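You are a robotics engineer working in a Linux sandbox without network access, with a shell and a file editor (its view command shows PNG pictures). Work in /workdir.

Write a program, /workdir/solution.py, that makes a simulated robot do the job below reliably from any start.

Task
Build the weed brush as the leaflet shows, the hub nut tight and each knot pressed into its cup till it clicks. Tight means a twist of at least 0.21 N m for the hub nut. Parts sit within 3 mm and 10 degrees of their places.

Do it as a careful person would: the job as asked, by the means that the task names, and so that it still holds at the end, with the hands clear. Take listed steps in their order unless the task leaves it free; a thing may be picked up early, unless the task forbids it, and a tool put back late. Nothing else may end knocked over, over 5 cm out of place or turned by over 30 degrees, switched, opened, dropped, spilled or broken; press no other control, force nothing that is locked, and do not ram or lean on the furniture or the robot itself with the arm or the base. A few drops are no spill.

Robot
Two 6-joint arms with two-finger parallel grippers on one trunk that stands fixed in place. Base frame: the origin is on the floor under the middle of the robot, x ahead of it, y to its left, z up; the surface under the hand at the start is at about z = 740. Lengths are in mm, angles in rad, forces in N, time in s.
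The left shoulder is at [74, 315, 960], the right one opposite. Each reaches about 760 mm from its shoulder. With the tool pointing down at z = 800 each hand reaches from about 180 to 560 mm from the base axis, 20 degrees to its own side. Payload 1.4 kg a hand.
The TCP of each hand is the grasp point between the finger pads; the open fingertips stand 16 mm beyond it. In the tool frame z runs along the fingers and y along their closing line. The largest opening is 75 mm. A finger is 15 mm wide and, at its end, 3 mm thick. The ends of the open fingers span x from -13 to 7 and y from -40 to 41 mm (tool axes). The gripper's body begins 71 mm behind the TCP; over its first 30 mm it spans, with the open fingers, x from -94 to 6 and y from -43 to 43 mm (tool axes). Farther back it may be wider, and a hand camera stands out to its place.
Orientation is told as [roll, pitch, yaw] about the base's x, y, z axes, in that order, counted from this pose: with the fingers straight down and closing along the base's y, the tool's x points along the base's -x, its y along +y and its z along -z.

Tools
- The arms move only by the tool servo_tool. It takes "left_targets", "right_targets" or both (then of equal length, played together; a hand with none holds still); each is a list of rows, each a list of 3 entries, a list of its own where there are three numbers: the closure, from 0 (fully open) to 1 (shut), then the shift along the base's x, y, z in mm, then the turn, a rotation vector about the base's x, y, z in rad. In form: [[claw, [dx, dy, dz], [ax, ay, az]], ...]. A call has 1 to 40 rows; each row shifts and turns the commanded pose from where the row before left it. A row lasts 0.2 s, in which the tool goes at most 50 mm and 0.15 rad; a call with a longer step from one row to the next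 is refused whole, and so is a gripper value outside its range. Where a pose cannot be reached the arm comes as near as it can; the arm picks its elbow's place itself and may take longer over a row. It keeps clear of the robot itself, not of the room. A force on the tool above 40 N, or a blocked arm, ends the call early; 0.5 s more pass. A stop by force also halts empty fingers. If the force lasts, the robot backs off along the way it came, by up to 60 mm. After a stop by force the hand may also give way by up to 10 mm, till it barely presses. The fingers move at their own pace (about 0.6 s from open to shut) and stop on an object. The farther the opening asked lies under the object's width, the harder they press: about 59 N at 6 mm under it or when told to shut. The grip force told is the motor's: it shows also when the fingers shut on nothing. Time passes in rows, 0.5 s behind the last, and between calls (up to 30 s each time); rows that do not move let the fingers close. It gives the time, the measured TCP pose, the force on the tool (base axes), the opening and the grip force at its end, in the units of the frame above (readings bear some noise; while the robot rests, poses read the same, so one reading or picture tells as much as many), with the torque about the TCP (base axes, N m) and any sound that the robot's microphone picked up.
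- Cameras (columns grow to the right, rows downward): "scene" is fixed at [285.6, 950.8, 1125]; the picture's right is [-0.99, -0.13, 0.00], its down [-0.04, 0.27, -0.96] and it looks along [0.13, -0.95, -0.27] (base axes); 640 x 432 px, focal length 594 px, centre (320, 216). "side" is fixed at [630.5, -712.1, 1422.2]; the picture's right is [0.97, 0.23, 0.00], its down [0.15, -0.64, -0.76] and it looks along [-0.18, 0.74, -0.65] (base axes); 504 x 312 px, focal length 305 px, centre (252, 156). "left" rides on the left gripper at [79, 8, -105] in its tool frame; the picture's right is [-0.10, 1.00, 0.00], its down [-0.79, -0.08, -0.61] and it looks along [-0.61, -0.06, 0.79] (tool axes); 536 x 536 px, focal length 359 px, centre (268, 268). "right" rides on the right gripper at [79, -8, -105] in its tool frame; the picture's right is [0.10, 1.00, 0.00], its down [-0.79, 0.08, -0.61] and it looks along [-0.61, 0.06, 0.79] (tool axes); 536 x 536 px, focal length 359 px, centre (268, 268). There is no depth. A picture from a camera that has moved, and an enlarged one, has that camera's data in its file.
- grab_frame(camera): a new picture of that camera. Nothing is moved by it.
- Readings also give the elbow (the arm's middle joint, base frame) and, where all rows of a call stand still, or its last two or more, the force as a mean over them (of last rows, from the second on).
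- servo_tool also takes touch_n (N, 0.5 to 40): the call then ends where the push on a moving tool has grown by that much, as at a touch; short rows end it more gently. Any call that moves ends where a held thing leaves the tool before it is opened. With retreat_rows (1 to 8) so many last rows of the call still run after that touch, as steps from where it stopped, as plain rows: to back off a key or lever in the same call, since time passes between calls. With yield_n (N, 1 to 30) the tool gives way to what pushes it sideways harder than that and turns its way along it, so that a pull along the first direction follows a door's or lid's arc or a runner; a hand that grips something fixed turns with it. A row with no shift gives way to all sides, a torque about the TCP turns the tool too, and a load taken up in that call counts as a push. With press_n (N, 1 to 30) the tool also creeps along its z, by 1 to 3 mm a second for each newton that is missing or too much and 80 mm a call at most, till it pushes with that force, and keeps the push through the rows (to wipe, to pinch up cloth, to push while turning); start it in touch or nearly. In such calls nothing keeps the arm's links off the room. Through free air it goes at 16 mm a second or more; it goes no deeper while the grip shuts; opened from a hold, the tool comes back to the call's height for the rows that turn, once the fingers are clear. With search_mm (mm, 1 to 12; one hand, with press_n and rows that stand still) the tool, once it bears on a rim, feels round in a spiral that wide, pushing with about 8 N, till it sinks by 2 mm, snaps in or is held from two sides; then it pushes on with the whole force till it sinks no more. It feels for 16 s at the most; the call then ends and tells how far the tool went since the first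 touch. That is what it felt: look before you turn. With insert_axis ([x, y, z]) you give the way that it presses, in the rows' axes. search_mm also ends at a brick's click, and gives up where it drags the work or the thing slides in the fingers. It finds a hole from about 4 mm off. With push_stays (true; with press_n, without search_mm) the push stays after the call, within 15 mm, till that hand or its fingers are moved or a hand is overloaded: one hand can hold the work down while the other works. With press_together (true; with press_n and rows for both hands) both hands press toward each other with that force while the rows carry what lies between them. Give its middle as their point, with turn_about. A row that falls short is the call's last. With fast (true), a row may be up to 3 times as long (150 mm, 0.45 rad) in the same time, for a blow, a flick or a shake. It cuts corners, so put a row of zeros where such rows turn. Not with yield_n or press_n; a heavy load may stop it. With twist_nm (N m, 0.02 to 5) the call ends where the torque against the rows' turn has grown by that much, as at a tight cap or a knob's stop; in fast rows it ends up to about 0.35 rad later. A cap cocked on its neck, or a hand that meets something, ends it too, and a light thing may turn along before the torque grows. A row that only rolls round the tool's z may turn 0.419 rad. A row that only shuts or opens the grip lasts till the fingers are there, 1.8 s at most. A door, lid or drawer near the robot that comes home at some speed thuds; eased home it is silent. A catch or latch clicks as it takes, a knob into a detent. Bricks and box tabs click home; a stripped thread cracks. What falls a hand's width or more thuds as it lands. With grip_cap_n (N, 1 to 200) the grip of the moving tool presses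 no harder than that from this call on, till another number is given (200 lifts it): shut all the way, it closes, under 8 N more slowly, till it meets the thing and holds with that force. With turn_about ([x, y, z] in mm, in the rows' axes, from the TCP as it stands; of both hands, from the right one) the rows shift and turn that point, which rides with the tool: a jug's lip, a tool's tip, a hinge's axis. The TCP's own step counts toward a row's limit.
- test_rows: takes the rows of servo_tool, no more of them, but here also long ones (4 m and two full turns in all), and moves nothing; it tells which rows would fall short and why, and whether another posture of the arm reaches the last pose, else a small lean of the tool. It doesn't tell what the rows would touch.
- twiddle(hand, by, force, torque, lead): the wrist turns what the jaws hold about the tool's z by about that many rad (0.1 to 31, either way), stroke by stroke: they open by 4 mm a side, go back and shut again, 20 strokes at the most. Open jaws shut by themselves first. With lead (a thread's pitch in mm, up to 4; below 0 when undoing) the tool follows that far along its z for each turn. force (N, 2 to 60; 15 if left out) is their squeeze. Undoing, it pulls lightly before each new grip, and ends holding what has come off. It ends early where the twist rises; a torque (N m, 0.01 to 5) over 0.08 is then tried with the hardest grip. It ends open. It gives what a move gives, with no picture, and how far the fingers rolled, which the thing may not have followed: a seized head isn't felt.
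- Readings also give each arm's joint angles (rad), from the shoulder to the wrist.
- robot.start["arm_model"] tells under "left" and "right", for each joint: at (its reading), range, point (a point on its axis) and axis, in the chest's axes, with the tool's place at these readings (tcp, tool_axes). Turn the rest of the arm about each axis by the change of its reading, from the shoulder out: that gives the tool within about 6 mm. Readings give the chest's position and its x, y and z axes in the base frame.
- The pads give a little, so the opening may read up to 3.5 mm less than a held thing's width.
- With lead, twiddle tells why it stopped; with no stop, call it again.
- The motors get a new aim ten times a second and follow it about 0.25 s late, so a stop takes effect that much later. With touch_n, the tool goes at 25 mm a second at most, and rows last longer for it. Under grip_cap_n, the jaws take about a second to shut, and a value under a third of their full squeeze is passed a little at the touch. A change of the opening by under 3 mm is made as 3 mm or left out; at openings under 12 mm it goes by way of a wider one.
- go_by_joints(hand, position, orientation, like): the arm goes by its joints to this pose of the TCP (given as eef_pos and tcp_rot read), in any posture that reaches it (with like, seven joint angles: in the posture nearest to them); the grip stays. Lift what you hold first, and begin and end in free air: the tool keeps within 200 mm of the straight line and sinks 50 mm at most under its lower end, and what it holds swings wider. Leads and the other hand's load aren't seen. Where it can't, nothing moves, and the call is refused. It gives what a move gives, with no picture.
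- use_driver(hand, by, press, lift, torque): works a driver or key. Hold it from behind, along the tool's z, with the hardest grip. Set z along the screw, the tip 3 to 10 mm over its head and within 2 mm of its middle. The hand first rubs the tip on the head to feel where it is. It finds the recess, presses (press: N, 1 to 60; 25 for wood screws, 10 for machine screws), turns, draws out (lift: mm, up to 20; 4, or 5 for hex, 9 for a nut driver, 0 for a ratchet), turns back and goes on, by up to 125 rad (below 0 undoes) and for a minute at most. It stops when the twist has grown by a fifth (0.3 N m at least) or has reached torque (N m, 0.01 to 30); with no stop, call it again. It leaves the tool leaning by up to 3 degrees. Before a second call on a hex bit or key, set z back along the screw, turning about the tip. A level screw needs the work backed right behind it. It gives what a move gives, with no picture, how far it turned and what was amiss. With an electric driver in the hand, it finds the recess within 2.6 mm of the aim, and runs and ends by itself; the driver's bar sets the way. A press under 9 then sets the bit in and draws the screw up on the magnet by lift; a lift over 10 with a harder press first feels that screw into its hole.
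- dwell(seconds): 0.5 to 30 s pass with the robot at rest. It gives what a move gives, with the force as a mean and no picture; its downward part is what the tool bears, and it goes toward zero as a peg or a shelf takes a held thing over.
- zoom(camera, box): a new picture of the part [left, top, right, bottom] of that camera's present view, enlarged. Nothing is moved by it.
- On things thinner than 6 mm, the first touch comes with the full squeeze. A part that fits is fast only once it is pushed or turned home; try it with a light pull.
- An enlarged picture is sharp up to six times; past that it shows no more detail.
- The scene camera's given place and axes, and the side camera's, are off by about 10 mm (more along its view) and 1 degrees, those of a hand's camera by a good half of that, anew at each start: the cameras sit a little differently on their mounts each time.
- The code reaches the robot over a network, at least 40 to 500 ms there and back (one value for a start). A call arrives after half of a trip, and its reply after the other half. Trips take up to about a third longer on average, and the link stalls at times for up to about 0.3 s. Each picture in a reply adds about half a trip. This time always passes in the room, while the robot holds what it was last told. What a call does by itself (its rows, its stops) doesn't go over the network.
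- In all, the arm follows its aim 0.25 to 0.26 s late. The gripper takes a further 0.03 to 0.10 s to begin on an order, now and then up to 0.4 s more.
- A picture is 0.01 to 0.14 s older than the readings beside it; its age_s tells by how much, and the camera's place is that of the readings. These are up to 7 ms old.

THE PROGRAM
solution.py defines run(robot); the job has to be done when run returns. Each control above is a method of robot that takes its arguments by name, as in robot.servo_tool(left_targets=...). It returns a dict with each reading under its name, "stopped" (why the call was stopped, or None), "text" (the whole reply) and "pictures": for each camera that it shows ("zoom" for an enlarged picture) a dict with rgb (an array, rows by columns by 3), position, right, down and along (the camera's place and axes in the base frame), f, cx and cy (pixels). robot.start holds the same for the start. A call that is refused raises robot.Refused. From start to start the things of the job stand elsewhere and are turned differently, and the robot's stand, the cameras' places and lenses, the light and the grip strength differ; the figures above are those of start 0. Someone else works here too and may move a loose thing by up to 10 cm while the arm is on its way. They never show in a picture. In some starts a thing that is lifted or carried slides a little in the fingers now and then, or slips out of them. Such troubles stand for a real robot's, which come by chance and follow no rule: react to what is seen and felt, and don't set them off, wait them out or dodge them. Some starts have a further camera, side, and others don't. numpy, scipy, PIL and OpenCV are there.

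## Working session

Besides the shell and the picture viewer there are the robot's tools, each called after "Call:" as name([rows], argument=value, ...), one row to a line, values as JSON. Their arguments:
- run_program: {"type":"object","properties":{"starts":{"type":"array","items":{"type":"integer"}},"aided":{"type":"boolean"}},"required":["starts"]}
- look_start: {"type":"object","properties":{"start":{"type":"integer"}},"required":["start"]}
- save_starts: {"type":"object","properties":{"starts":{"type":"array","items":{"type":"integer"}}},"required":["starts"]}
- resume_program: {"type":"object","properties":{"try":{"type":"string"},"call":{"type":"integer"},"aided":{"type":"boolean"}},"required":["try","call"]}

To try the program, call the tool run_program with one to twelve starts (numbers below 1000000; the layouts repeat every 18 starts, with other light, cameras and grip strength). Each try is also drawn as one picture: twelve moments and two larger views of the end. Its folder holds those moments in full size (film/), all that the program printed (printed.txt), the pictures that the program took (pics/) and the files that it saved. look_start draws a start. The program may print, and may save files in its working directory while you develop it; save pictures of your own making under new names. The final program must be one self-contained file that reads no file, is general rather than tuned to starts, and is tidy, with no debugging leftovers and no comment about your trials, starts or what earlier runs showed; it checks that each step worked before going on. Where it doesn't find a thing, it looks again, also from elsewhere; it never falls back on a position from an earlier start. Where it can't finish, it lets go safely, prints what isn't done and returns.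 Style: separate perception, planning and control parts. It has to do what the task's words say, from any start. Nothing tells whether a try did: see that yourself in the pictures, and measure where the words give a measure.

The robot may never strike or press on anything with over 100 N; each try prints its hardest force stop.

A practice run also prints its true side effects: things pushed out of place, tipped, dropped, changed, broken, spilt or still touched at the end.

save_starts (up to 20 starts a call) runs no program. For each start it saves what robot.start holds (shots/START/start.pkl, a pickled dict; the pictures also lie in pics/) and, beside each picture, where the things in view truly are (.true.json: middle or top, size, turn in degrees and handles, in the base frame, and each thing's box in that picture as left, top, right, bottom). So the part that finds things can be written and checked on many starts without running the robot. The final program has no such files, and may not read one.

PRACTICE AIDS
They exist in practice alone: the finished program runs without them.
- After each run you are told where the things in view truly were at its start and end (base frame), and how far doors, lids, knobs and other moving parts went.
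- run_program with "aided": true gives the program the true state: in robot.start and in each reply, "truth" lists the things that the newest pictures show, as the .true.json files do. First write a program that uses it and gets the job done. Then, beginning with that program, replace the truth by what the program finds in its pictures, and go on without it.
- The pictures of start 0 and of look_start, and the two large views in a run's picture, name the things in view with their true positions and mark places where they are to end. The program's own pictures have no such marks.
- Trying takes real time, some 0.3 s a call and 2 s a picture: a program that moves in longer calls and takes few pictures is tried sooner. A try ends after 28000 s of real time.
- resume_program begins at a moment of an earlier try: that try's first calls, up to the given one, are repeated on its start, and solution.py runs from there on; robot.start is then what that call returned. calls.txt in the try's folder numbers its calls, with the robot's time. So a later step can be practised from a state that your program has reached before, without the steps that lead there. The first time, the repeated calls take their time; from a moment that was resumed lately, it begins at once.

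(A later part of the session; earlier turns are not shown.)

Call:
run_program(starts=[88,60,56,54,55,57,58,44,45,64], aided=true)

```text
start 88: the program ran to its end; ended at 2360 s after 1084 calls; force stops 0; side effects: none; picture: runs/032_start88/film.png
truly, at the start (base frame, mm): drive hub middle [199.0, 39.0, 754.0], turned -66.0 degrees; hub nut middle [486.0, -192.0, 759.0], turned 45.0 degrees; white knot middle [343.0, 25.0, 779.0], turned -45.0 degrees; white knot middle [303.0, 64.0, 779.0], turned -45.0 degrees; white knot middle [385.0, 67.0, 779.0], turned -22.0 degrees; white knot middle [634.0, -186.0, 758.0], turned -32.0 degrees; white knot middle [658.0, -291.0, 779.0], turned -45.0 degrees; white knot middle [541.0, -313.0, 754.0], turned -67.0 degrees; brown knot middle [480.0, 158.0, 758.0], turned 80.0 degrees; brown knot middle [346.0, 107.0, 779.0], turned -45.0 degrees; brown knot middle [382.0, 230.0, 758.0], turned 49.0 degrees; brown knot middle [715.0, -99.0, 758.0], turned -121.0 degrees; brown knot middle [585.0, -235.0, 758.0], turned 115.0 degrees; brown knot middle [597.0, -367.0, 755.0], turned -91.0 degrees; black knot middle [428.0, 110.0, 779.0], turned -45.0 degrees; black knot middle [422.0, 208.0, 758.0], turned 118.0 degrees
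truly, at the end (base frame, mm): drive hub middle [550.0, -45.0, 766.0], turned -167.0 degrees; hub nut middle [550.0, -46.0, 784.0], turned 39.0 degrees; white knot middle [564.0, 8.0, 790.0], turned -68.0 degrees; white knot middle [589.0, -85.0, 790.0], turned -81.0 degrees; white knot middle [535.0, -100.0, 790.0], turned -47.0 degrees; white knot middle [510.0, -6.0, 790.0], turned 52.0 degrees; white knot middle [604.0, -31.0, 790.0], turned -18.0 degrees; white knot middle [495.0, -60.0, 790.0], turned -31.0 degrees; brown knot middle [478.0, -116.0, 790.0], turned 36.0 degrees; brown knot middle [647.0, -72.0, 790.0], turned -80.0 degrees; brown knot middle [575.0, -143.0, 790.0], turned 25.0 degrees; brown knot middle [452.0, -19.0, 790.0], turned 151.0 degrees; brown knot middle [524.0, 52.0, 790.0], turned -38.0 degrees; brown knot middle [622.0, 25.0, 790.0], turned -148.0 degrees; black knot middle [523.0, -143.0, 790.0], turned -75.0 degrees; black knot middle [620.0, -118.0, 790.0], turned -58.0 degrees

start 60: the program ran to its end; ended at 1753 s after 795 calls; force stops 0; side effects: none; picture: runs/032_start60/film.png
truly, at the start (base frame, mm): drive hub middle [270.0, 192.0, 755.0], turned 33.0 degrees; hub nut middle [294.0, -178.0, 759.0], turned -2.0 degrees; white knot middle [360.0, 225.0, 779.0], turned -90.0 degrees; white knot middle [434.0, 184.0, 758.0], turned -141.0 degrees; white knot middle [360.0, 337.0, 779.0], turned -90.0 degrees; white knot middle [360.0, -165.0, 779.0], turned -90.0 degrees; white knot middle [360.0, -221.0, 779.0], turned -90.0 degrees; white knot middle [275.0, 54.0, 756.0], turned 65.0 degrees; brown knot middle [384.0, 179.0, 758.0], turned -135.0 degrees; brown knot middle [548.0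, 189.0, 758.0], turned 48.0 degrees; brown knot middle [420.0, 337.0, 779.0], turned -90.0 degrees; brown knot middle [538.0, -151.0, 758.0], turned 69.0 degrees; brown knot middle [518.0, -207.0, 758.0], turned -42.0 degrees; brown knot middle [431.0, -311.0, 758.0], turned 71.0 degrees; black knot middle [480.0, 225.0, 779.0], turned -90.0 degrees; black knot middle [523.0, 240.0, 758.0], turned 164.0 degrees
truly, at the end (base frame, mm): drive hub middle [454.0, 30.0, 766.0], turned -90.0 degrees; hub nut middle [453.0, 30.0, 784.0], turned 13.0 degrees; white knot middle [502.0, 58.0, 790.0], turned -104.0 degrees; white knot middle [405.0, 58.0, 790.0], turned 78.0 degrees; white knot middle [453.0, 86.0, 790.0], turned -124.0 degrees; white knot middle [454.0, -26.0, 790.0], turned -82.0 degrees; white knot middle [502.0, 2.0, 790.0], turned -73.0 degrees; white knot middle [405.0, 2.0, 790.0], turned 83.0 degrees; brown knot middle [403.0, 117.0, 790.0], turned -127.0 degrees; brown knot middle [504.0, -57.0, 790.0], turned 24.0 degrees; brown knot middle [554.0, 30.0, 790.0], turned -126.0 degrees; brown knot middle [504.0, 118.0, 790.0], turned 147.0 degrees; brown knot middle [352.0, 30.0, 790.0], turned -131.0 degrees; brown knot middle [403.0, -58.0, 790.0], turned -151.0 degrees; black knot middle [541.0, 81.0, 790.0], turned -103.0 degrees; black knot middle [366.0, -21.0, 790.0], turned 46.0 degrees

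start 56: the program ran to its end; ended at 2292 s after 1182 calls; force stops 0; side effects: none; picture: runs/032_start56/film.png
truly, at the start (base frame, mm): drive hub middle [289.0, -10.0, 756.0], turned 2.0 degrees; hub nut middle [303.0, 85.0, 759.0], turned -156.0 degrees; white knot middle [327.0, 142.0, 758.0], turned 175.0 degrees; white knot middle [395.0, 138.0, 758.0], turned 99.0 degrees; white knot middle [534.0, 245.0, 758.0], turned 69.0 degrees; white knot middle [541.0, -249.0, 758.0], turned 56.0 degrees; white knot middle [542.0, -204.0, 758.0], turned -103.0 degrees; white knot middle [402.0, -365.0, 758.0], turned 94.0 degrees; brown knot middle [331.0, 190.0, 779.0], turned -178.0 degrees; brown knot middle [323.0, 288.0, 758.0], turned -160.0 degrees; brown knot middle [530.0, 290.0, 758.0], turned 162.0 degrees; brown knot middle [503.0, -161.0, 758.0], turned 108.0 degrees; brown knot middle [528.0, -297.0, 758.0], turned -152.0 degrees; brown knot middle [476.0, -410.0, 758.0], turned -18.0 degrees; black knot middle [420.0, 288.0, 779.0], turned 136.0 degrees; black knot middle [480.0, 231.0, 779.0], turned -90.0 degrees
truly, at the end (base frame, mm): drive hub middle [452.0, -21.0, 766.0], turned -64.0 degrees; hub nut middle [453.0, -20.0, 784.0], turned 99.0 degrees; white knot middle [484.0, 26.0, 790.0], turned 13.0 degrees; white knot middle [428.0, 30.0, 790.0], turned 159.0 degrees; white knot middle [509.0, -24.0, 790.0], turned -72.0 degrees; white knot middle [477.0, -71.0, 790.0], turned -59.0 degrees; white knot middle [421.0, -67.0, 790.0], turned 147.0 degrees; white knot middle [397.0, -16.0, 790.0], turned -108.0 degrees; brown knot middle [536.0, -77.0, 790.0], turned 111.0 degrees; brown knot middle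 [369.0, 36.0, 790.0], turned 164.0 degrees; brown knot middle [446.0, -121.0, 790.0], turned 98.0 degrees; brown knot middle [544.0, 24.0, 790.0], turned 102.0 degrees; brown knot middle [97.0, 174.0, 55.0], turned 123.0 degrees; brown knot middle [460.0, 80.0, 790.0], turned -22.0 degrees; black knot middle [420.0, 288.0, 779.0], turned 136.0 degrees; black knot middle [480.0, 231.0, 779.0], turned -90.0 degrees

start 54: the program ran to its end; ended at 2322 s after 1161 calls; force stops 0; side effects: none; picture: runs/032_start54/film.png
truly, at the start (base frame, mm): drive hub middle [348.0, 200.0, 756.0], turned -76.0 degrees; hub nut middle [595.0, -333.0, 759.0], turned -157.0 degrees; white knot middle [600.0, 222.0, 758.0], turned -6.0 degrees; white knot middle [470.0, 224.0, 779.0], turned 92.0 degrees; white knot middle [410.0, 337.0, 779.0], turned -90.0 degrees; white knot middle [580.0, -171.0, 758.0], turned 67.0 degrees; white knot middle [410.0, -221.0, 779.0], turned -90.0 degrees; white knot middle [619.0, -129.0, 758.0], turned -7.0 degrees; brown knot middle [552.0, 180.0, 758.0], turned 50.0 degrees; brown knot middle [591.0, 357.0, 758.0], turned -131.0 degrees; brown knot middle [470.0, 337.0, 779.0], turned -90.0 degrees; brown knot middle [470.0, -165.0, 779.0], turned -90.0 degrees; brown knot middle [569.0, -217.0, 758.0], turned 179.0 degrees; brown knot middle [353.0, -330.0, 758.0], turned -70.0 degrees; black knot middle [530.0, 225.0, 779.0], turned -90.0 degrees; black knot middle [530.0, 281.0, 779.0], turned -90.0 degrees
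truly, at the end (base frame, mm): drive hub middle [505.0, 28.0, 766.0], turned -99.0 degrees; hub nut middle [505.0, 27.0, 784.0], turned -140.0 degrees; white knot middle [496.0, -28.0, 790.0], turned -92.0 degrees; white knot middle [557.0, 47.0, 790.0], turned 70.0 degrees; white knot middle [548.0, -8.0, 790.0], turned -138.0 degrees; white knot middle [453.0, 8.0, 790.0], turned -163.0 degrees; white knot middle [514.0, 83.0, 790.0], turned -71.0 degrees; white knot middle [462.0, 63.0, 790.0], turned -77.0 degrees; brown knot middle [541.0, -67.0, 790.0], turned 124.0 degrees; brown knot middle [569.0, 106.0, 790.0], turned 28.0 degrees; brown knot middle [441.0, -51.0, 790.0], turned -72.0 degrees; brown knot middle [469.0, 122.0, 790.0], turned -180.0 degrees; brown knot middle [416.0, -272.0, 791.0], turned -18.0 degrees; brown knot middle [605.0, 11.0, 790.0], turned -166.0 degrees; black knot middle [530.0, 225.0, 779.0], turned -90.0 degrees; black knot middle [530.0, 281.0, 779.0], turned -90.0 degrees

start 55: the program ran to its end; ended at 2127 s after 1177 calls; force stops 0; side effects: wb black0 on the floor; picture: runs/032_start55/film.png
truly, at the start (base frame, mm): drive hub middle [340.0, 378.0, 756.0], turned -109.0 degrees; hub nut middle [587.0, -284.0, 759.0], turned -159.0 degrees; white knot middle [541.0, 181.0, 758.0], turned 89.0 degrees; white knot middle [586.0, 255.0, 758.0], turned 107.0 degrees; white knot middle [572.0, 294.0, 758.0], turned -11.0 degrees; white knot middle [410.0, -165.0, 779.0], turned -90.0 degrees; white knot middle [410.0, -221.0, 779.0], turned -90.0 degrees; white knot middle [563.0, -378.0, 758.0], turned -97.0 degrees; brown knot middle [418.0, 181.0, 758.0], turned 119.0 degrees;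 brown knot middle [597.0, 186.0, 758.0], turned -48.0 degrees; brown knot middle [470.0, 337.0, 779.0], turned -90.0 degrees; brown knot middle [465.0, -131.0, 758.0], turned 69.0 degrees; brown knot middle [470.0, -221.0, 779.0], turned -90.0 degrees; brown knot middle [401.0, -360.0, 758.0], turned 43.0 degrees; black knot middle [530.0, 225.0, 779.0], turned -90.0 degrees; black knot middle [470.0, 225.0, 780.0], turned 2.0 degrees
truly, at the end (base frame, mm): drive hub middle [506.0, 28.0, 766.0], turned -150.0 degrees; hub nut middle [505.0, 28.0, 784.0], turned -140.0 degrees; white knot middle [457.0, 0.0, 790.0], turned -167.0 degrees; white knot middle [457.0, 56.0, 790.0], turned -148.0 degrees; white knot middle [505.0, -28.0, 790.0], turned 54.0 degrees; white knot middle [554.0, 56.0, 790.0], turned -67.0 degrees; white knot middle [554.0, 0.0, 790.0], turned -74.0 degrees; white knot middle [506.0, 84.0, 790.0], turned -55.0 degrees; brown knot middle [455.0, 116.0, 790.0], turned 134.0 degrees; brown knot middle [404.0, 29.0, 790.0], turned 1.0 degrees; brown knot middle [606.0, 28.0, 790.0], turned -119.0 degrees; brown knot middle [454.0, -59.0, 790.0], turned 122.0 degrees; brown knot middle [555.0, -60.0, 790.0], turned -77.0 degrees; brown knot middle [556.0, 115.0, 790.0], turned -15.0 degrees; black knot middle [434.0, 201.0, 10.0], turned 80.0 degrees; black knot middle [593.0, 78.0, 790.0], turned -7.0 degrees

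start 57: the program ran to its end; ended at 1950 s after 916 calls; force stops 0; side effects: none; picture: runs/032_start57/film.png
truly, at the start (base frame, mm): drive hub middle [433.0, 404.0, 756.0], turned -123.0 degrees; hub nut middle [356.0, -261.0, 759.0], turned 12.0 degrees; white knot middle [410.0, 225.0, 779.0], turned -90.0 degrees; white knot middle [368.0, 267.0, 758.0], turned -163.0 degrees; white knot middle [410.0, 337.0, 779.0], turned -90.0 degrees; white knot middle [586.0, -231.0, 758.0], turned 4.0 degrees; white knot middle [410.0, -221.0, 779.0], turned -90.0 degrees; white knot middle [591.0, -282.0, 758.0], turned -31.0 degrees; brown knot middle [470.0, 197.0, 758.0], turned 77.0 degrees; brown knot middle [470.0, 281.0, 779.0], turned -90.0 degrees; brown knot middle [519.0, 371.0, 758.0], turned 59.0 degrees; brown knot middle [449.0, -117.0, 758.0], turned 93.0 degrees; brown knot middle [572.0, -162.0, 758.0], turned 150.0 degrees; brown knot middle [531.0, -351.0, 758.0], turned -173.0 degrees; black knot middle [579.0, 177.0, 758.0], turned 124.0 degrees; black knot middle [530.0, 281.0, 779.0], turned -90.0 degrees
truly, at the end (base frame, mm): drive hub middle [507.0, 30.0, 766.0], turned -146.0 degrees; hub nut middle [507.0, 30.0, 784.0], turned 19.0 degrees; white knot middle [556.0, 58.0, 790.0], turned -104.0 degrees; white knot middle [507.0, -26.0, 790.0], turned 151.0 degrees; white knot middle [507.0, 86.0, 790.0], turned -119.0 degrees; white knot middle [459.0, 58.0, 790.0], turned 133.0 degrees; white knot middle [555.0, 2.0, 790.0], turned -76.0 degrees; white knot middle [458.0, 2.0, 790.0], turned -59.0 degrees; brown knot middle [406.0, 30.0, 790.0], turned 171.0 degrees; brown knot middle [608.0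, 29.0, 790.0], turned -114.0 degrees; brown knot middle [456.0, -57.0, 790.0], turned -110.0 degrees; brown knot middle [558.0, 117.0, 790.0], turned -27.0 degrees; brown knot middle [557.0, -58.0, 790.0], turned 49.0 degrees; brown knot middle [457.0, 118.0, 790.0], turned -51.0 degrees; black knot middle [507.0, -71.0, 790.0], turned -167.0 degrees; black knot middle [595.0, 80.0, 790.0], turned -112.0 degrees

start 58: the program ran to its end; ended at 1928 s after 936 calls; force stops 0; side effects: none; picture: runs/032_start58/film.png
truly, at the start (base frame, mm): drive hub middle [296.0, -63.0, 756.0], turned -69.0 degrees; hub nut middle [276.0, -368.0, 759.0], turned -134.0 degrees; white knot middle [319.0, 276.0, 758.0], turned 161.0 degrees; white knot middle [515.0, 260.0, 758.0], turned -178.0 degrees; white knot middle [420.0, 137.0, 758.0], turned 88.0 degrees; white knot middle [360.0, -215.0, 779.0], turned -90.0 degrees; white knot middle [360.0, -271.0, 779.0], turned -90.0 degrees; white knot middle [571.0, -250.0, 758.0], turned 14.0 degrees; brown knot middle [533.0, 165.0, 758.0], turned -138.0 degrees; brown knot middle [372.0, 122.0, 758.0], turned -97.0 degrees; brown knot middle [502.0, 129.0, 758.0], turned 107.0 degrees; brown knot middle [420.0, -215.0, 779.0], turned -90.0 degrees; brown knot middle [420.0, -271.0, 779.0], turned -90.0 degrees; brown knot middle [372.0, -403.0, 758.0], turned -173.0 degrees; black knot middle [325.0, 207.0, 758.0], turned 155.0 degrees; black knot middle [480.0, 231.0, 779.0], turned -90.0 degrees
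truly, at the end (base frame, mm): drive hub middle [447.0, -49.0, 773.0], turned 167.0 degrees; hub nut middle [448.0, -48.0, 791.0], turned -101.0 degrees; white knot middle [410.0, -89.0, 798.0], turned 172.0 degrees; white knot middle [393.0, -36.0, 795.0], turned 168.0 degrees; white knot middle [430.0, 6.0, 793.0], turned 35.0 degrees; white knot middle [465.0, -101.0, 798.0], turned -115.0 degrees; white knot middle [502.0, -59.0, 796.0], turned -103.0 degrees; white knot middle [485.0, -6.0, 794.0], turned -21.0 degrees; brown knot middle [442.0, 177.0, 770.0], turned 95.0 degrees; brown knot middle [480.0, -326.0, 779.0], turned 127.0 degrees; brown knot middle [360.0, 288.0, 779.0], turned -27.0 degrees; brown knot middle [523.0, -115.0, 799.0], turned -114.0 degrees; brown knot middle [427.0, -146.0, 801.0], turned -113.0 degrees; brown knot middle [544.0, -16.0, 794.0], turned 118.0 degrees; black knot middle [325.0, 207.0, 759.0], turned 155.0 degrees; black knot middle [480.0, 231.0, 779.0], turned -90.0 degrees

start 44: the program ran to its end; ended at 2758 s after 1326 calls; force stops 0; side effects: none; picture: runs/032_start44/film.png
truly, at the start (base frame, mm): drive hub middle [278.0, 190.0, 756.0], turned 152.0 degrees; hub nut middle [296.0, -147.0, 759.0], turned 135.0 degrees; white knot middle [377.0, 181.0, 758.0], turned 134.0 degrees; white knot middle [360.0, 281.0, 779.0], turned -90.0 degrees; white knot middle [326.0, 361.0, 758.0], turned 89.0 degrees; white knot middle [360.0, -165.0, 779.0], turned -90.0 degrees; white knot middle [351.0, -130.0, 758.0], turned -84.0 degrees; white knot middle [475.0, -327.0, 758.0], turned -85.0 degrees; brown knot middle [420.0, 225.0, 779.0], turned -90.0 degrees; brown knot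 middle [420.0, 281.0, 779.0], turned -90.0 degrees; brown knot middle [464.0, 186.0, 758.0], turned 95.0 degrees; brown knot middle [510.0, -122.0, 758.0], turned 109.0 degrees; brown knot middle [512.0, -172.0, 758.0], turned -177.0 degrees; brown knot middle [578.0, -189.0, 758.0], turned 78.0 degrees; black knot middle [542.0, 184.0, 758.0], turned -179.0 degrees; black knot middle [521.0, 252.0, 759.0], turned -154.0 degrees
truly, at the end (base frame, mm): drive hub middle [455.0, 32.0, 766.0], turned 149.0 degrees; hub nut middle [455.0, 32.0, 784.0], turned 110.0 degrees; white knot middle [456.0, 88.0, 790.0], turned 144.0 degrees; white knot middle [504.0, 59.0, 790.0], turned -114.0 degrees; white knot middle [406.0, 5.0, 790.0], turned -147.0 degrees; white knot middle [503.0, 3.0, 790.0], turned -84.0 degrees; white knot middle [454.0, -24.0, 790.0], turned 135.0 degrees; white knot middle [407.0, 61.0, 790.0], turned -92.0 degrees; brown knot middle [556.0, 30.0, 790.0], turned -109.0 degrees; brown knot middle [507.0, 118.0, 790.0], turned -108.0 degrees; brown knot middle [402.0, -55.0, 790.0], turned -169.0 degrees; brown knot middle [503.0, -57.0, 790.0], turned -174.0 degrees; brown knot middle [354.0, 34.0, 790.0], turned -147.0 degrees; brown knot middle [513.0, -95.0, 779.0], turned 173.0 degrees; black knot middle [453.0, -69.0, 790.0], turned -139.0 degrees; black knot middle [368.0, 84.0, 790.0], turned -107.0 degrees

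start 45: the program ran to its end; ended at 1918 s after 1048 calls; force stops 0; side effects: none; picture: runs/032_start45/film.png
truly, at the start (base frame, mm): drive hub middle [338.0, 82.0, 756.0], turned 10.0 degrees; hub nut middle [329.0, -272.0, 759.0], turned 32.0 degrees; white knot middle [451.0, 183.0, 758.0], turned 84.0 degrees; white knot middle [410.0, 281.0, 779.0], turned -90.0 degrees; white knot middle [382.0, 358.0, 758.0], turned 176.0 degrees; white knot middle [597.0, -192.0, 758.0], turned -24.0 degrees; white knot middle [580.0, -258.0, 758.0], turned -2.0 degrees; white knot middle [570.0, -351.0, 758.0], turned 76.0 degrees; brown knot middle [406.0, 195.0, 779.0], turned 101.0 degrees; brown knot middle [470.0, 281.0, 779.0], turned -90.0 degrees; brown knot middle [526.0, 194.0, 758.0], turned 111.0 degrees; brown knot middle [426.0, -130.0, 758.0], turned 118.0 degrees; brown knot middle [470.0, -221.0, 779.0], turned -90.0 degrees; brown knot middle [502.0, -321.0, 758.0], turned -141.0 degrees; black knot middle [578.0, 346.0, 758.0], turned 137.0 degrees; black knot middle [573.0, 262.0, 758.0], turned 22.0 degrees
truly, at the end (base frame, mm): drive hub middle [506.0, 29.0, 766.0], turned 32.0 degrees; hub nut middle [506.0, 29.0, 784.0], turned 16.0 degrees; white knot middle [457.0, 56.0, 790.0], turned 45.0 degrees; white knot middle [554.0, 58.0, 790.0], turned -115.0 degrees; white knot middle [458.0, 0.0, 790.0], turned -142.0 degrees; white knot middle [508.0, -27.0, 790.0], turned 170.0 degrees; white knot middle [505.0, 85.0, 790.0], turned -40.0 degrees; white knot middle [555.0, 2.0, 790.0], turned -133.0 degrees; brown knot middle [607.0, 31.0, 790.0], turned 93.0 degrees; brown knot middle [554.0, 118.0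, 790.0], turned -111.0 degrees; brown knot middle [458.0, -60.0, 790.0], turned -163.0 degrees; brown knot middle [189.0, -117.0, 55.0], turned -126.0 degrees; brown knot middle [559.0, -57.0, 790.0], turned -77.0 degrees; brown knot middle [453.0, 115.0, 790.0], turned -54.0 degrees; black knot middle [579.0, 346.0, 758.0], turned 137.0 degrees; black knot middle [574.0, 261.0, 758.0], turned 22.0 degrees

start 64: the program ran to its end; ended at 2553 s after 1389 calls; force stops 0; side effects: none; picture: runs/032_start64/film.png
truly, at the start (base frame, mm): drive hub middle [390.0, 204.0, 756.0], turned -95.0 degrees; hub nut middle [518.0, -370.0, 759.0], turned -52.0 degrees; white knot middle [460.0, 225.0, 779.0], turned -90.0 degrees; white knot middle [460.0, 281.0, 779.0], turned -90.0 degrees; white knot middle [460.0, 337.0, 779.0], turned -90.0 degrees; white knot middle [634.0, -256.0, 758.0], turned -99.0 degrees; white knot middle [460.0, -130.0, 758.0], turned -111.0 degrees; white knot middle [392.0, -190.0, 758.0], turned -141.0 degrees; brown knot middle [549.0, 176.0, 758.0], turned 32.0 degrees; brown knot middle [652.0, 218.0, 758.0], turned 58.0 degrees; brown knot middle [520.0, 337.0, 779.0], turned -90.0 degrees; brown knot middle [602.0, -123.0, 758.0], turned 50.0 degrees; brown knot middle [520.0, -221.0, 779.0], turned -90.0 degrees; brown knot middle [384.0, -292.0, 757.0], turned 151.0 degrees; black knot middle [447.0, 183.0, 758.0], turned 62.0 degrees; black knot middle [635.0, 297.0, 758.0], turned 32.0 degrees
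truly, at the end (base frame, mm): drive hub middle [556.0, 29.0, 766.0], turned -90.0 degrees; hub nut middle [556.0, 29.0, 784.0], turned -27.0 degrees; white knot middle [605.0, 1.0, 790.0], turned -108.0 degrees; white knot middle [557.0, 85.0, 790.0], turned -109.0 degrees; white knot middle [605.0, 57.0, 790.0], turned -122.0 degrees; white knot middle [508.0, 2.0, 790.0], turned -24.0 degrees; white knot middle [508.0, 58.0, 790.0], turned -176.0 degrees; white knot middle [556.0, -27.0, 790.0], turned -170.0 degrees; brown knot middle [505.0, -58.0, 790.0], turned 34.0 degrees; brown knot middle [507.0, 117.0, 790.0], turned -70.0 degrees; brown knot middle [608.0, 116.0, 790.0], turned -114.0 degrees; brown knot middle [455.0, 30.0, 790.0], turned 163.0 degrees; brown knot middle [606.0, -59.0, 790.0], turned -76.0 degrees; brown knot middle [657.0, 28.0, 790.0], turned -31.0 degrees; black knot middle [643.0, -22.0, 790.0], turned 176.0 degrees; black knot middle [557.0, 130.0, 790.0], turned 110.0 degrees
```

```bash
cd /workdir && cat > tmp/ov.sh <<'E'
#!/bin/bash
for d in /workdir/runs/$1_start*; do echo "--- $(basename $d)"; grep -nE "^(!!!|FOUND|END|GAVE|Traceback|TIGHT|=====|LAY|  REFUSED|  DISC_TURN [^0]|[a-zA-Z.]*Error)" $d/out.txt | awk -F: '/=====/{split($2,a," "); s=a[2]; next} {sub(/ \[.*/,"",$0); print "["s"] "$0}' | sed -e 's/the //g' | cut -c1-110; done
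E
chmod +x tmp/ov.sh; tmp/ov.sh 032
```

```text
--- 032_start44
[] 78:FOUND
[2] 239:TIGHT 0.35 2166
[3] 248:  DISC_TURN -1
[6] 345:!!! left hand was stopped: it cannot go as far
[6] 347:LAY right white knot
[6] 360:  DISC_TURN 1
[9] 580:!!! knot is no longer where it was
[9] 590:  DISC_TURN -1
[9] 631:!!! no loose white knot is to be seen
[9] 635:  DISC_TURN -1
[9] 714:!!! no loose white knot is to be seen
[9] 718:  DISC_TURN -2
[9] 759:!!! no loose white knot is to be seen
[9] 763:  DISC_TURN -2
[9] 804:!!! no loose white knot is to be seen
[9] 808:  DISC_TURN -1
[9] 887:!!! no loose white knot is to be seen
[9] 891:  DISC_TURN 1
[9] 932:!!! no loose white knot is to be seen
[9] 977:!!! no loose white knot is to be seen
[9] 981:  DISC_TURN 1
[12] 1237:  DISC_TURN 60
[13] 1350:!!! right hand was stopped: it cannot go as far
[13] 1354:LAY right brown knot
[13] 1367:  DISC_TURN -3
[16] 1610:  REFUSED WAY
[16] 1612:  REFUSED WAY
[16] 1614:  REFUSED WAY
[21] 1975:  DISC_TURN -1
[21] 1994:END t= 2757.6 free
--- 032_start45
[] 78:FOUND
[0] 105:!!! left hand cannot bring hub to its place
[0] 107:LAY left hub
[2] 308:TIGHT 0.38 2169
[3] 317:  DISC_TURN 1
[6] 469:  DISC_TURN -2
[12] 813:  DISC_TURN -1
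[13] 834:  REFUSED WAY
[14] 911:!!! brown knot slipped out of left hand
[15] 982:!!! knot is no longer where it was
[15] 1034:!!! no loose brown knot is to be seen
[15] 1117:!!! no loose brown knot is to be seen
[15] 1162:!!! no loose brown knot is to be seen
[15] 1207:!!! no loose brown knot is to be seen
[15] 1290:!!! no loose brown knot is to be seen
[15] 1335:!!! no loose brown knot is to be seen
[15] 1380:!!! no loose brown knot is to be seen
[15] 1384:  DISC_TURN -1
[15] 1463:!!! no loose brown knot is to be seen
[15] 1465:GAVE UP
[15] 1466:END t= 1918.4 free
--- 032_start54
[] 78:FOUND
[2] 273:TIGHT 0.38 2172
[10] 620:!!! left hand cannot bring brown knot to its place
[10] 622:LAY left brown knot
[10] 658:!!! left hand cannot bring brown knot to its place
[10] 660:LAY left brown knot
[10] 752:!!! left hand cannot bring brown knot to its place
[10] 754:LAY left brown knot
[10] 807:!!! right hand cannot bring brown knot to its place
[10] 809:LAY right brown knot
[10] 863:!!! right hand cannot bring brown knot to its place
[10] 865:LAY right brown knot
[11] 989:!!! brown knot is no longer where it was
[12] 1124:  DISC_TURN 60
[13] 1263:!!! brown knot does not click
[13] 1267:LAY right brown knot
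[13] 1280:  DISC_TURN -70
[13] 1288:!!! brown knot is no longer where it was
[15] 1492:!!! no loose brown knot is to be seen
[15] 1537:!!! no loose brown knot is to be seen
[15] 1620:!!! no loose brown knot is to be seen
[15] 1665:!!! no loose brown knot is to be seen
[15] 1710:!!! no loose brown knot is to be seen
[15] 1711:Traceback (most recent call last):
--- 032_start55
[] 78:FOUND
[0] 105:!!! left hand cannot bring hub to its place
[0] 107:LAY left hub
[2] 299:TIGHT 0.38 2172
[14] 861:!!! right hand did not get hold of brown knot
[14] 863:LAY left brown knot
[14] 899:!!! right hand was stopped: it cannot go as far
[14] 901:LAY left brown knot
[17] 1152:!!! left hand cannot bring black knot to its place
[17] 1154:LAY left black knot
[18] 1280:  DISC_TURN -1
[21] 1396:!!! black knot is no longer where it was
[21] 1447:!!! no loose black knot is to be seen
[21] 1530:!!! no hand can bring a black knot to a cup
[21] 1536:!!! no hand can bring a black knot to a cup
[21] 1542:!!! no hand can bring a black knot to a cup
[21] 1625:!!! no loose black knot is to be seen
[21] 1670:!!! no hand can bring a black knot to a cup
[21] 1676:!!! no hand can bring a black knot to a cup
[21] 1759:!!! no loose black knot is to be seen
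[21] 1760:Traceback (most recent call last):
--- 032_start56
[] 78:FOUND
[1] 142:!!! right hand did not get hold of nut
[2] 265:TIGHT 0.41 2169
[3] 275:  DISC_TURN 2
[9] 602:  REFUSED WAY
[12] 790:  DISC_TURN 60
[13] 836:!!! left hand cannot bring brown knot to its place
[13] 838:LAY left brown knot
[13] 959:!!! left hand cannot bring brown knot to its place
[13] 963:LAY left brown knot
[13] 975:  DISC_TURN 7
[13] 1069:!!! brown knot does not click
[13] 1073:LAY right brown knot
[13] 1086:  DISC_TURN -8
[13] 1143:!!! brown knot does not click
[13] 1147:LAY right brown knot
[13] 1160:  DISC_TURN -99
[13] 1167:!!! brown knot is no longer where it was
[14] 1303:!!! right hand did not get hold of brown knot
[14] 1308:  DISC_TURN 1
[14] 1331:  REFUSED WAY
[15] 1428:!!! no loose brown knot is to be seen
[15] 1473:!!! no loose brown knot is to be seen
[15] 1556:!!! no loose brown knot is to be seen
[15] 1601:!!! no loose brown knot is to be seen
[15] 1646:!!! no loose brown knot is to be seen
[15] 1729:!!! no loose brown knot is to be seen
[15] 1730:Traceback (most recent call last):
--- 032_start57
[] 78:FOUND
[0] 105:!!! left hand cannot bring hub to its place
[0] 107:LAY left hub
[0] 145:!!! left hand cannot bring hub to its place
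[0] 147:LAY left hub
[0] 226:!!! left hand cannot bring hub to its place
[0] 228:LAY left hub
[2] 440:TIGHT 0.35 2172
[6] 564:  DISC_TURN -1
[21] 1530:END t= 1950.0 free
--- 032_start58
[] 78:FOUND
[0] 98:!!! right hand did not get hold of hub
[0] 103:  DISC_TURN -2
[0] 111:!!! hub is no longer where it was
[2] 323:TIGHT 0.35 2169
[3] 333:  DISC_TURN -2
[6] 464:  DISC_TURN -1
[12] 793:  DISC_TURN 60
[13] 849:!!! right hand was stopped: stopped in row 8 (right hand): arm was blocked; commanded pose is now mea
[13] 851:LAY right brown knot
[13] 864:  DISC_TURN 4
[13] 917:!!! brown knot does not click
[13] 919:LAY right brown knot
[13] 932:  DISC_TURN 28
[13] 995:!!! right hand cannot bring brown knot to its place
[13] 999:LAY right brown knot
[13] 1012:  DISC_TURN 113
[13] 1018:!!! brown knot is no longer where it was
[13] 1029:  DISC_TURN 1
[13] 1047:  REFUSED WAY
[13] 1049:  REFUSED WAY
[13] 1086:!!! brown knot does not click
[13] 1090:LAY right brown knot
[13] 1103:  DISC_TURN 1
[13] 1197:!!! brown knot does not click
[13] 1201:LAY right brown knot
[13] 1214:  DISC_TURN 2
[13] 1258:!!! left hand cannot bring brown knot to its place
[13] 1260:LAY left brown knot
[13] 1272:  DISC_TURN -10
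[13] 1326:!!! brown knot does not click
[13] 1330:LAY left brown knot
[13] 1342:  DISC_TURN 1
[13] 1420:!!! brown knot does not click
[13] 1422:GAVE UP
[13] 1425:LAY right brown knot
[13] 1436:END t= 1927.7 free
--- 032_start60
[] 78:FOUND
[0] 107:!!! right hand cannot bring hub to its place
[0] 109:LAY right hub
[2] 283:TIGHT 0.37 2178
[3] 292:  DISC_TURN -1
[8] 460:!!! left hand did not get hold of white knot
[9] 556:!!! right hand did not get hold of white knot
[21] 1341:END t= 1752.5 free
--- 032_start64
[] 78:FOUND
[2] 292:TIGHT 0.39 2196
[6] 412:  DISC_TURN -2
[12] 749:!!! brown knot does not click
[12] 753:LAY right brown knot
[12] 774:!!! brown knot is no longer where it was
[16] 1117:!!! left hand cannot bring black knot to its place
[16] 1119:LAY left black knot
[16] 1173:!!! left hand cannot bring black knot to its place
[16] 1175:LAY left black knot
[16] 1244:  REFUSED WAY
[16] 1295:!!! black knot does not click
[16] 1299:LAY left black knot
[16] 1318:!!! black knot is no longer where it was
[17] 1415:  REFUSED WAY
[21] 1692:!!! no loose black knot is to be seen
[21] 1737:!!! no loose black knot is to be seen
[21] 1820:!!! no loose black knot is to be seen
[21] 1865:!!! no loose black knot is to be seen
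[21] 1910:!!! no loose black knot is to be seen
[21] 1993:!!! no loose black knot is to be seen
[21] 2038:!!! no loose black knot is to be seen
[21] 2039:Traceback (most recent call last):
--- 032_start88
[] 78:FOUND
[0] 86:!!! hub cannot be taken as planned
[0] 108:LAY left hub
[2] 316:TIGHT 0.37 2166
[4] 334:!!! white knot is no longer where it was
[6] 471:  DISC_TURN -1
[9] 594:!!! left hand did not get hold of white knot
[9] 598:  DISC_TURN -1
[9] 617:!!! left hand did not get hold of white knot
[10] 735:!!! brown knot is no longer where it was
[10] 746:  DISC_TURN -1
[11] 925:!!! brown knot does not go into its place
[11] 927:LAY right brown knot
[11] 940:  DISC_TURN -1
[12] 1101:  DISC_TURN -1
[15] 1225:!!! right hand did not get hold of brown knot
[15] 1240:!!! brown knot cannot be taken as planned
[18] 1491:!!! left hand was stopped: it cannot go as far
[18] 1493:LAY left black knot
[18] 1513:!!! black knot is no longer where it was
[18] 1627:  DISC_TURN -1
[20] 1701:!!! black knot cannot be taken as planned
[21] 1763:!!! no hand can bring a black knot to a cup
[21] 1773:  DISC_TURN -1
[21] 1775:!!! no hand can bring a black knot to a cup
[21] 1776:Traceback (most recent call last):
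```

```bash
cd /workdir; wc -l src/*.py; ls runs | tail -30
```

```text
   302 src/10_base.py
   140 src/15_bench.py
   384 src/20_view.py
   533 src/30_parts.py
    61 src/40_plan.py
   325 src/45_grips.py
   227 src/50_moves.py
   221 src/60_control.py
   161 src/70_scout.py
   368 src/80_job.py
  2722 total
022_start18
023_start18
023_start21
023_start25
024_start36
024_start39
024_start46
024_start52
025_start36
026_start36
027_start36
028_start36
029_start38
029_start41
029_start42
029_start43
029_start51
029_start70
030_start18
031_start38
032_start44
032_start45
032_start54
032_start55
032_start56
032_start57
032_start58
032_start60
032_start64
032_start88
```

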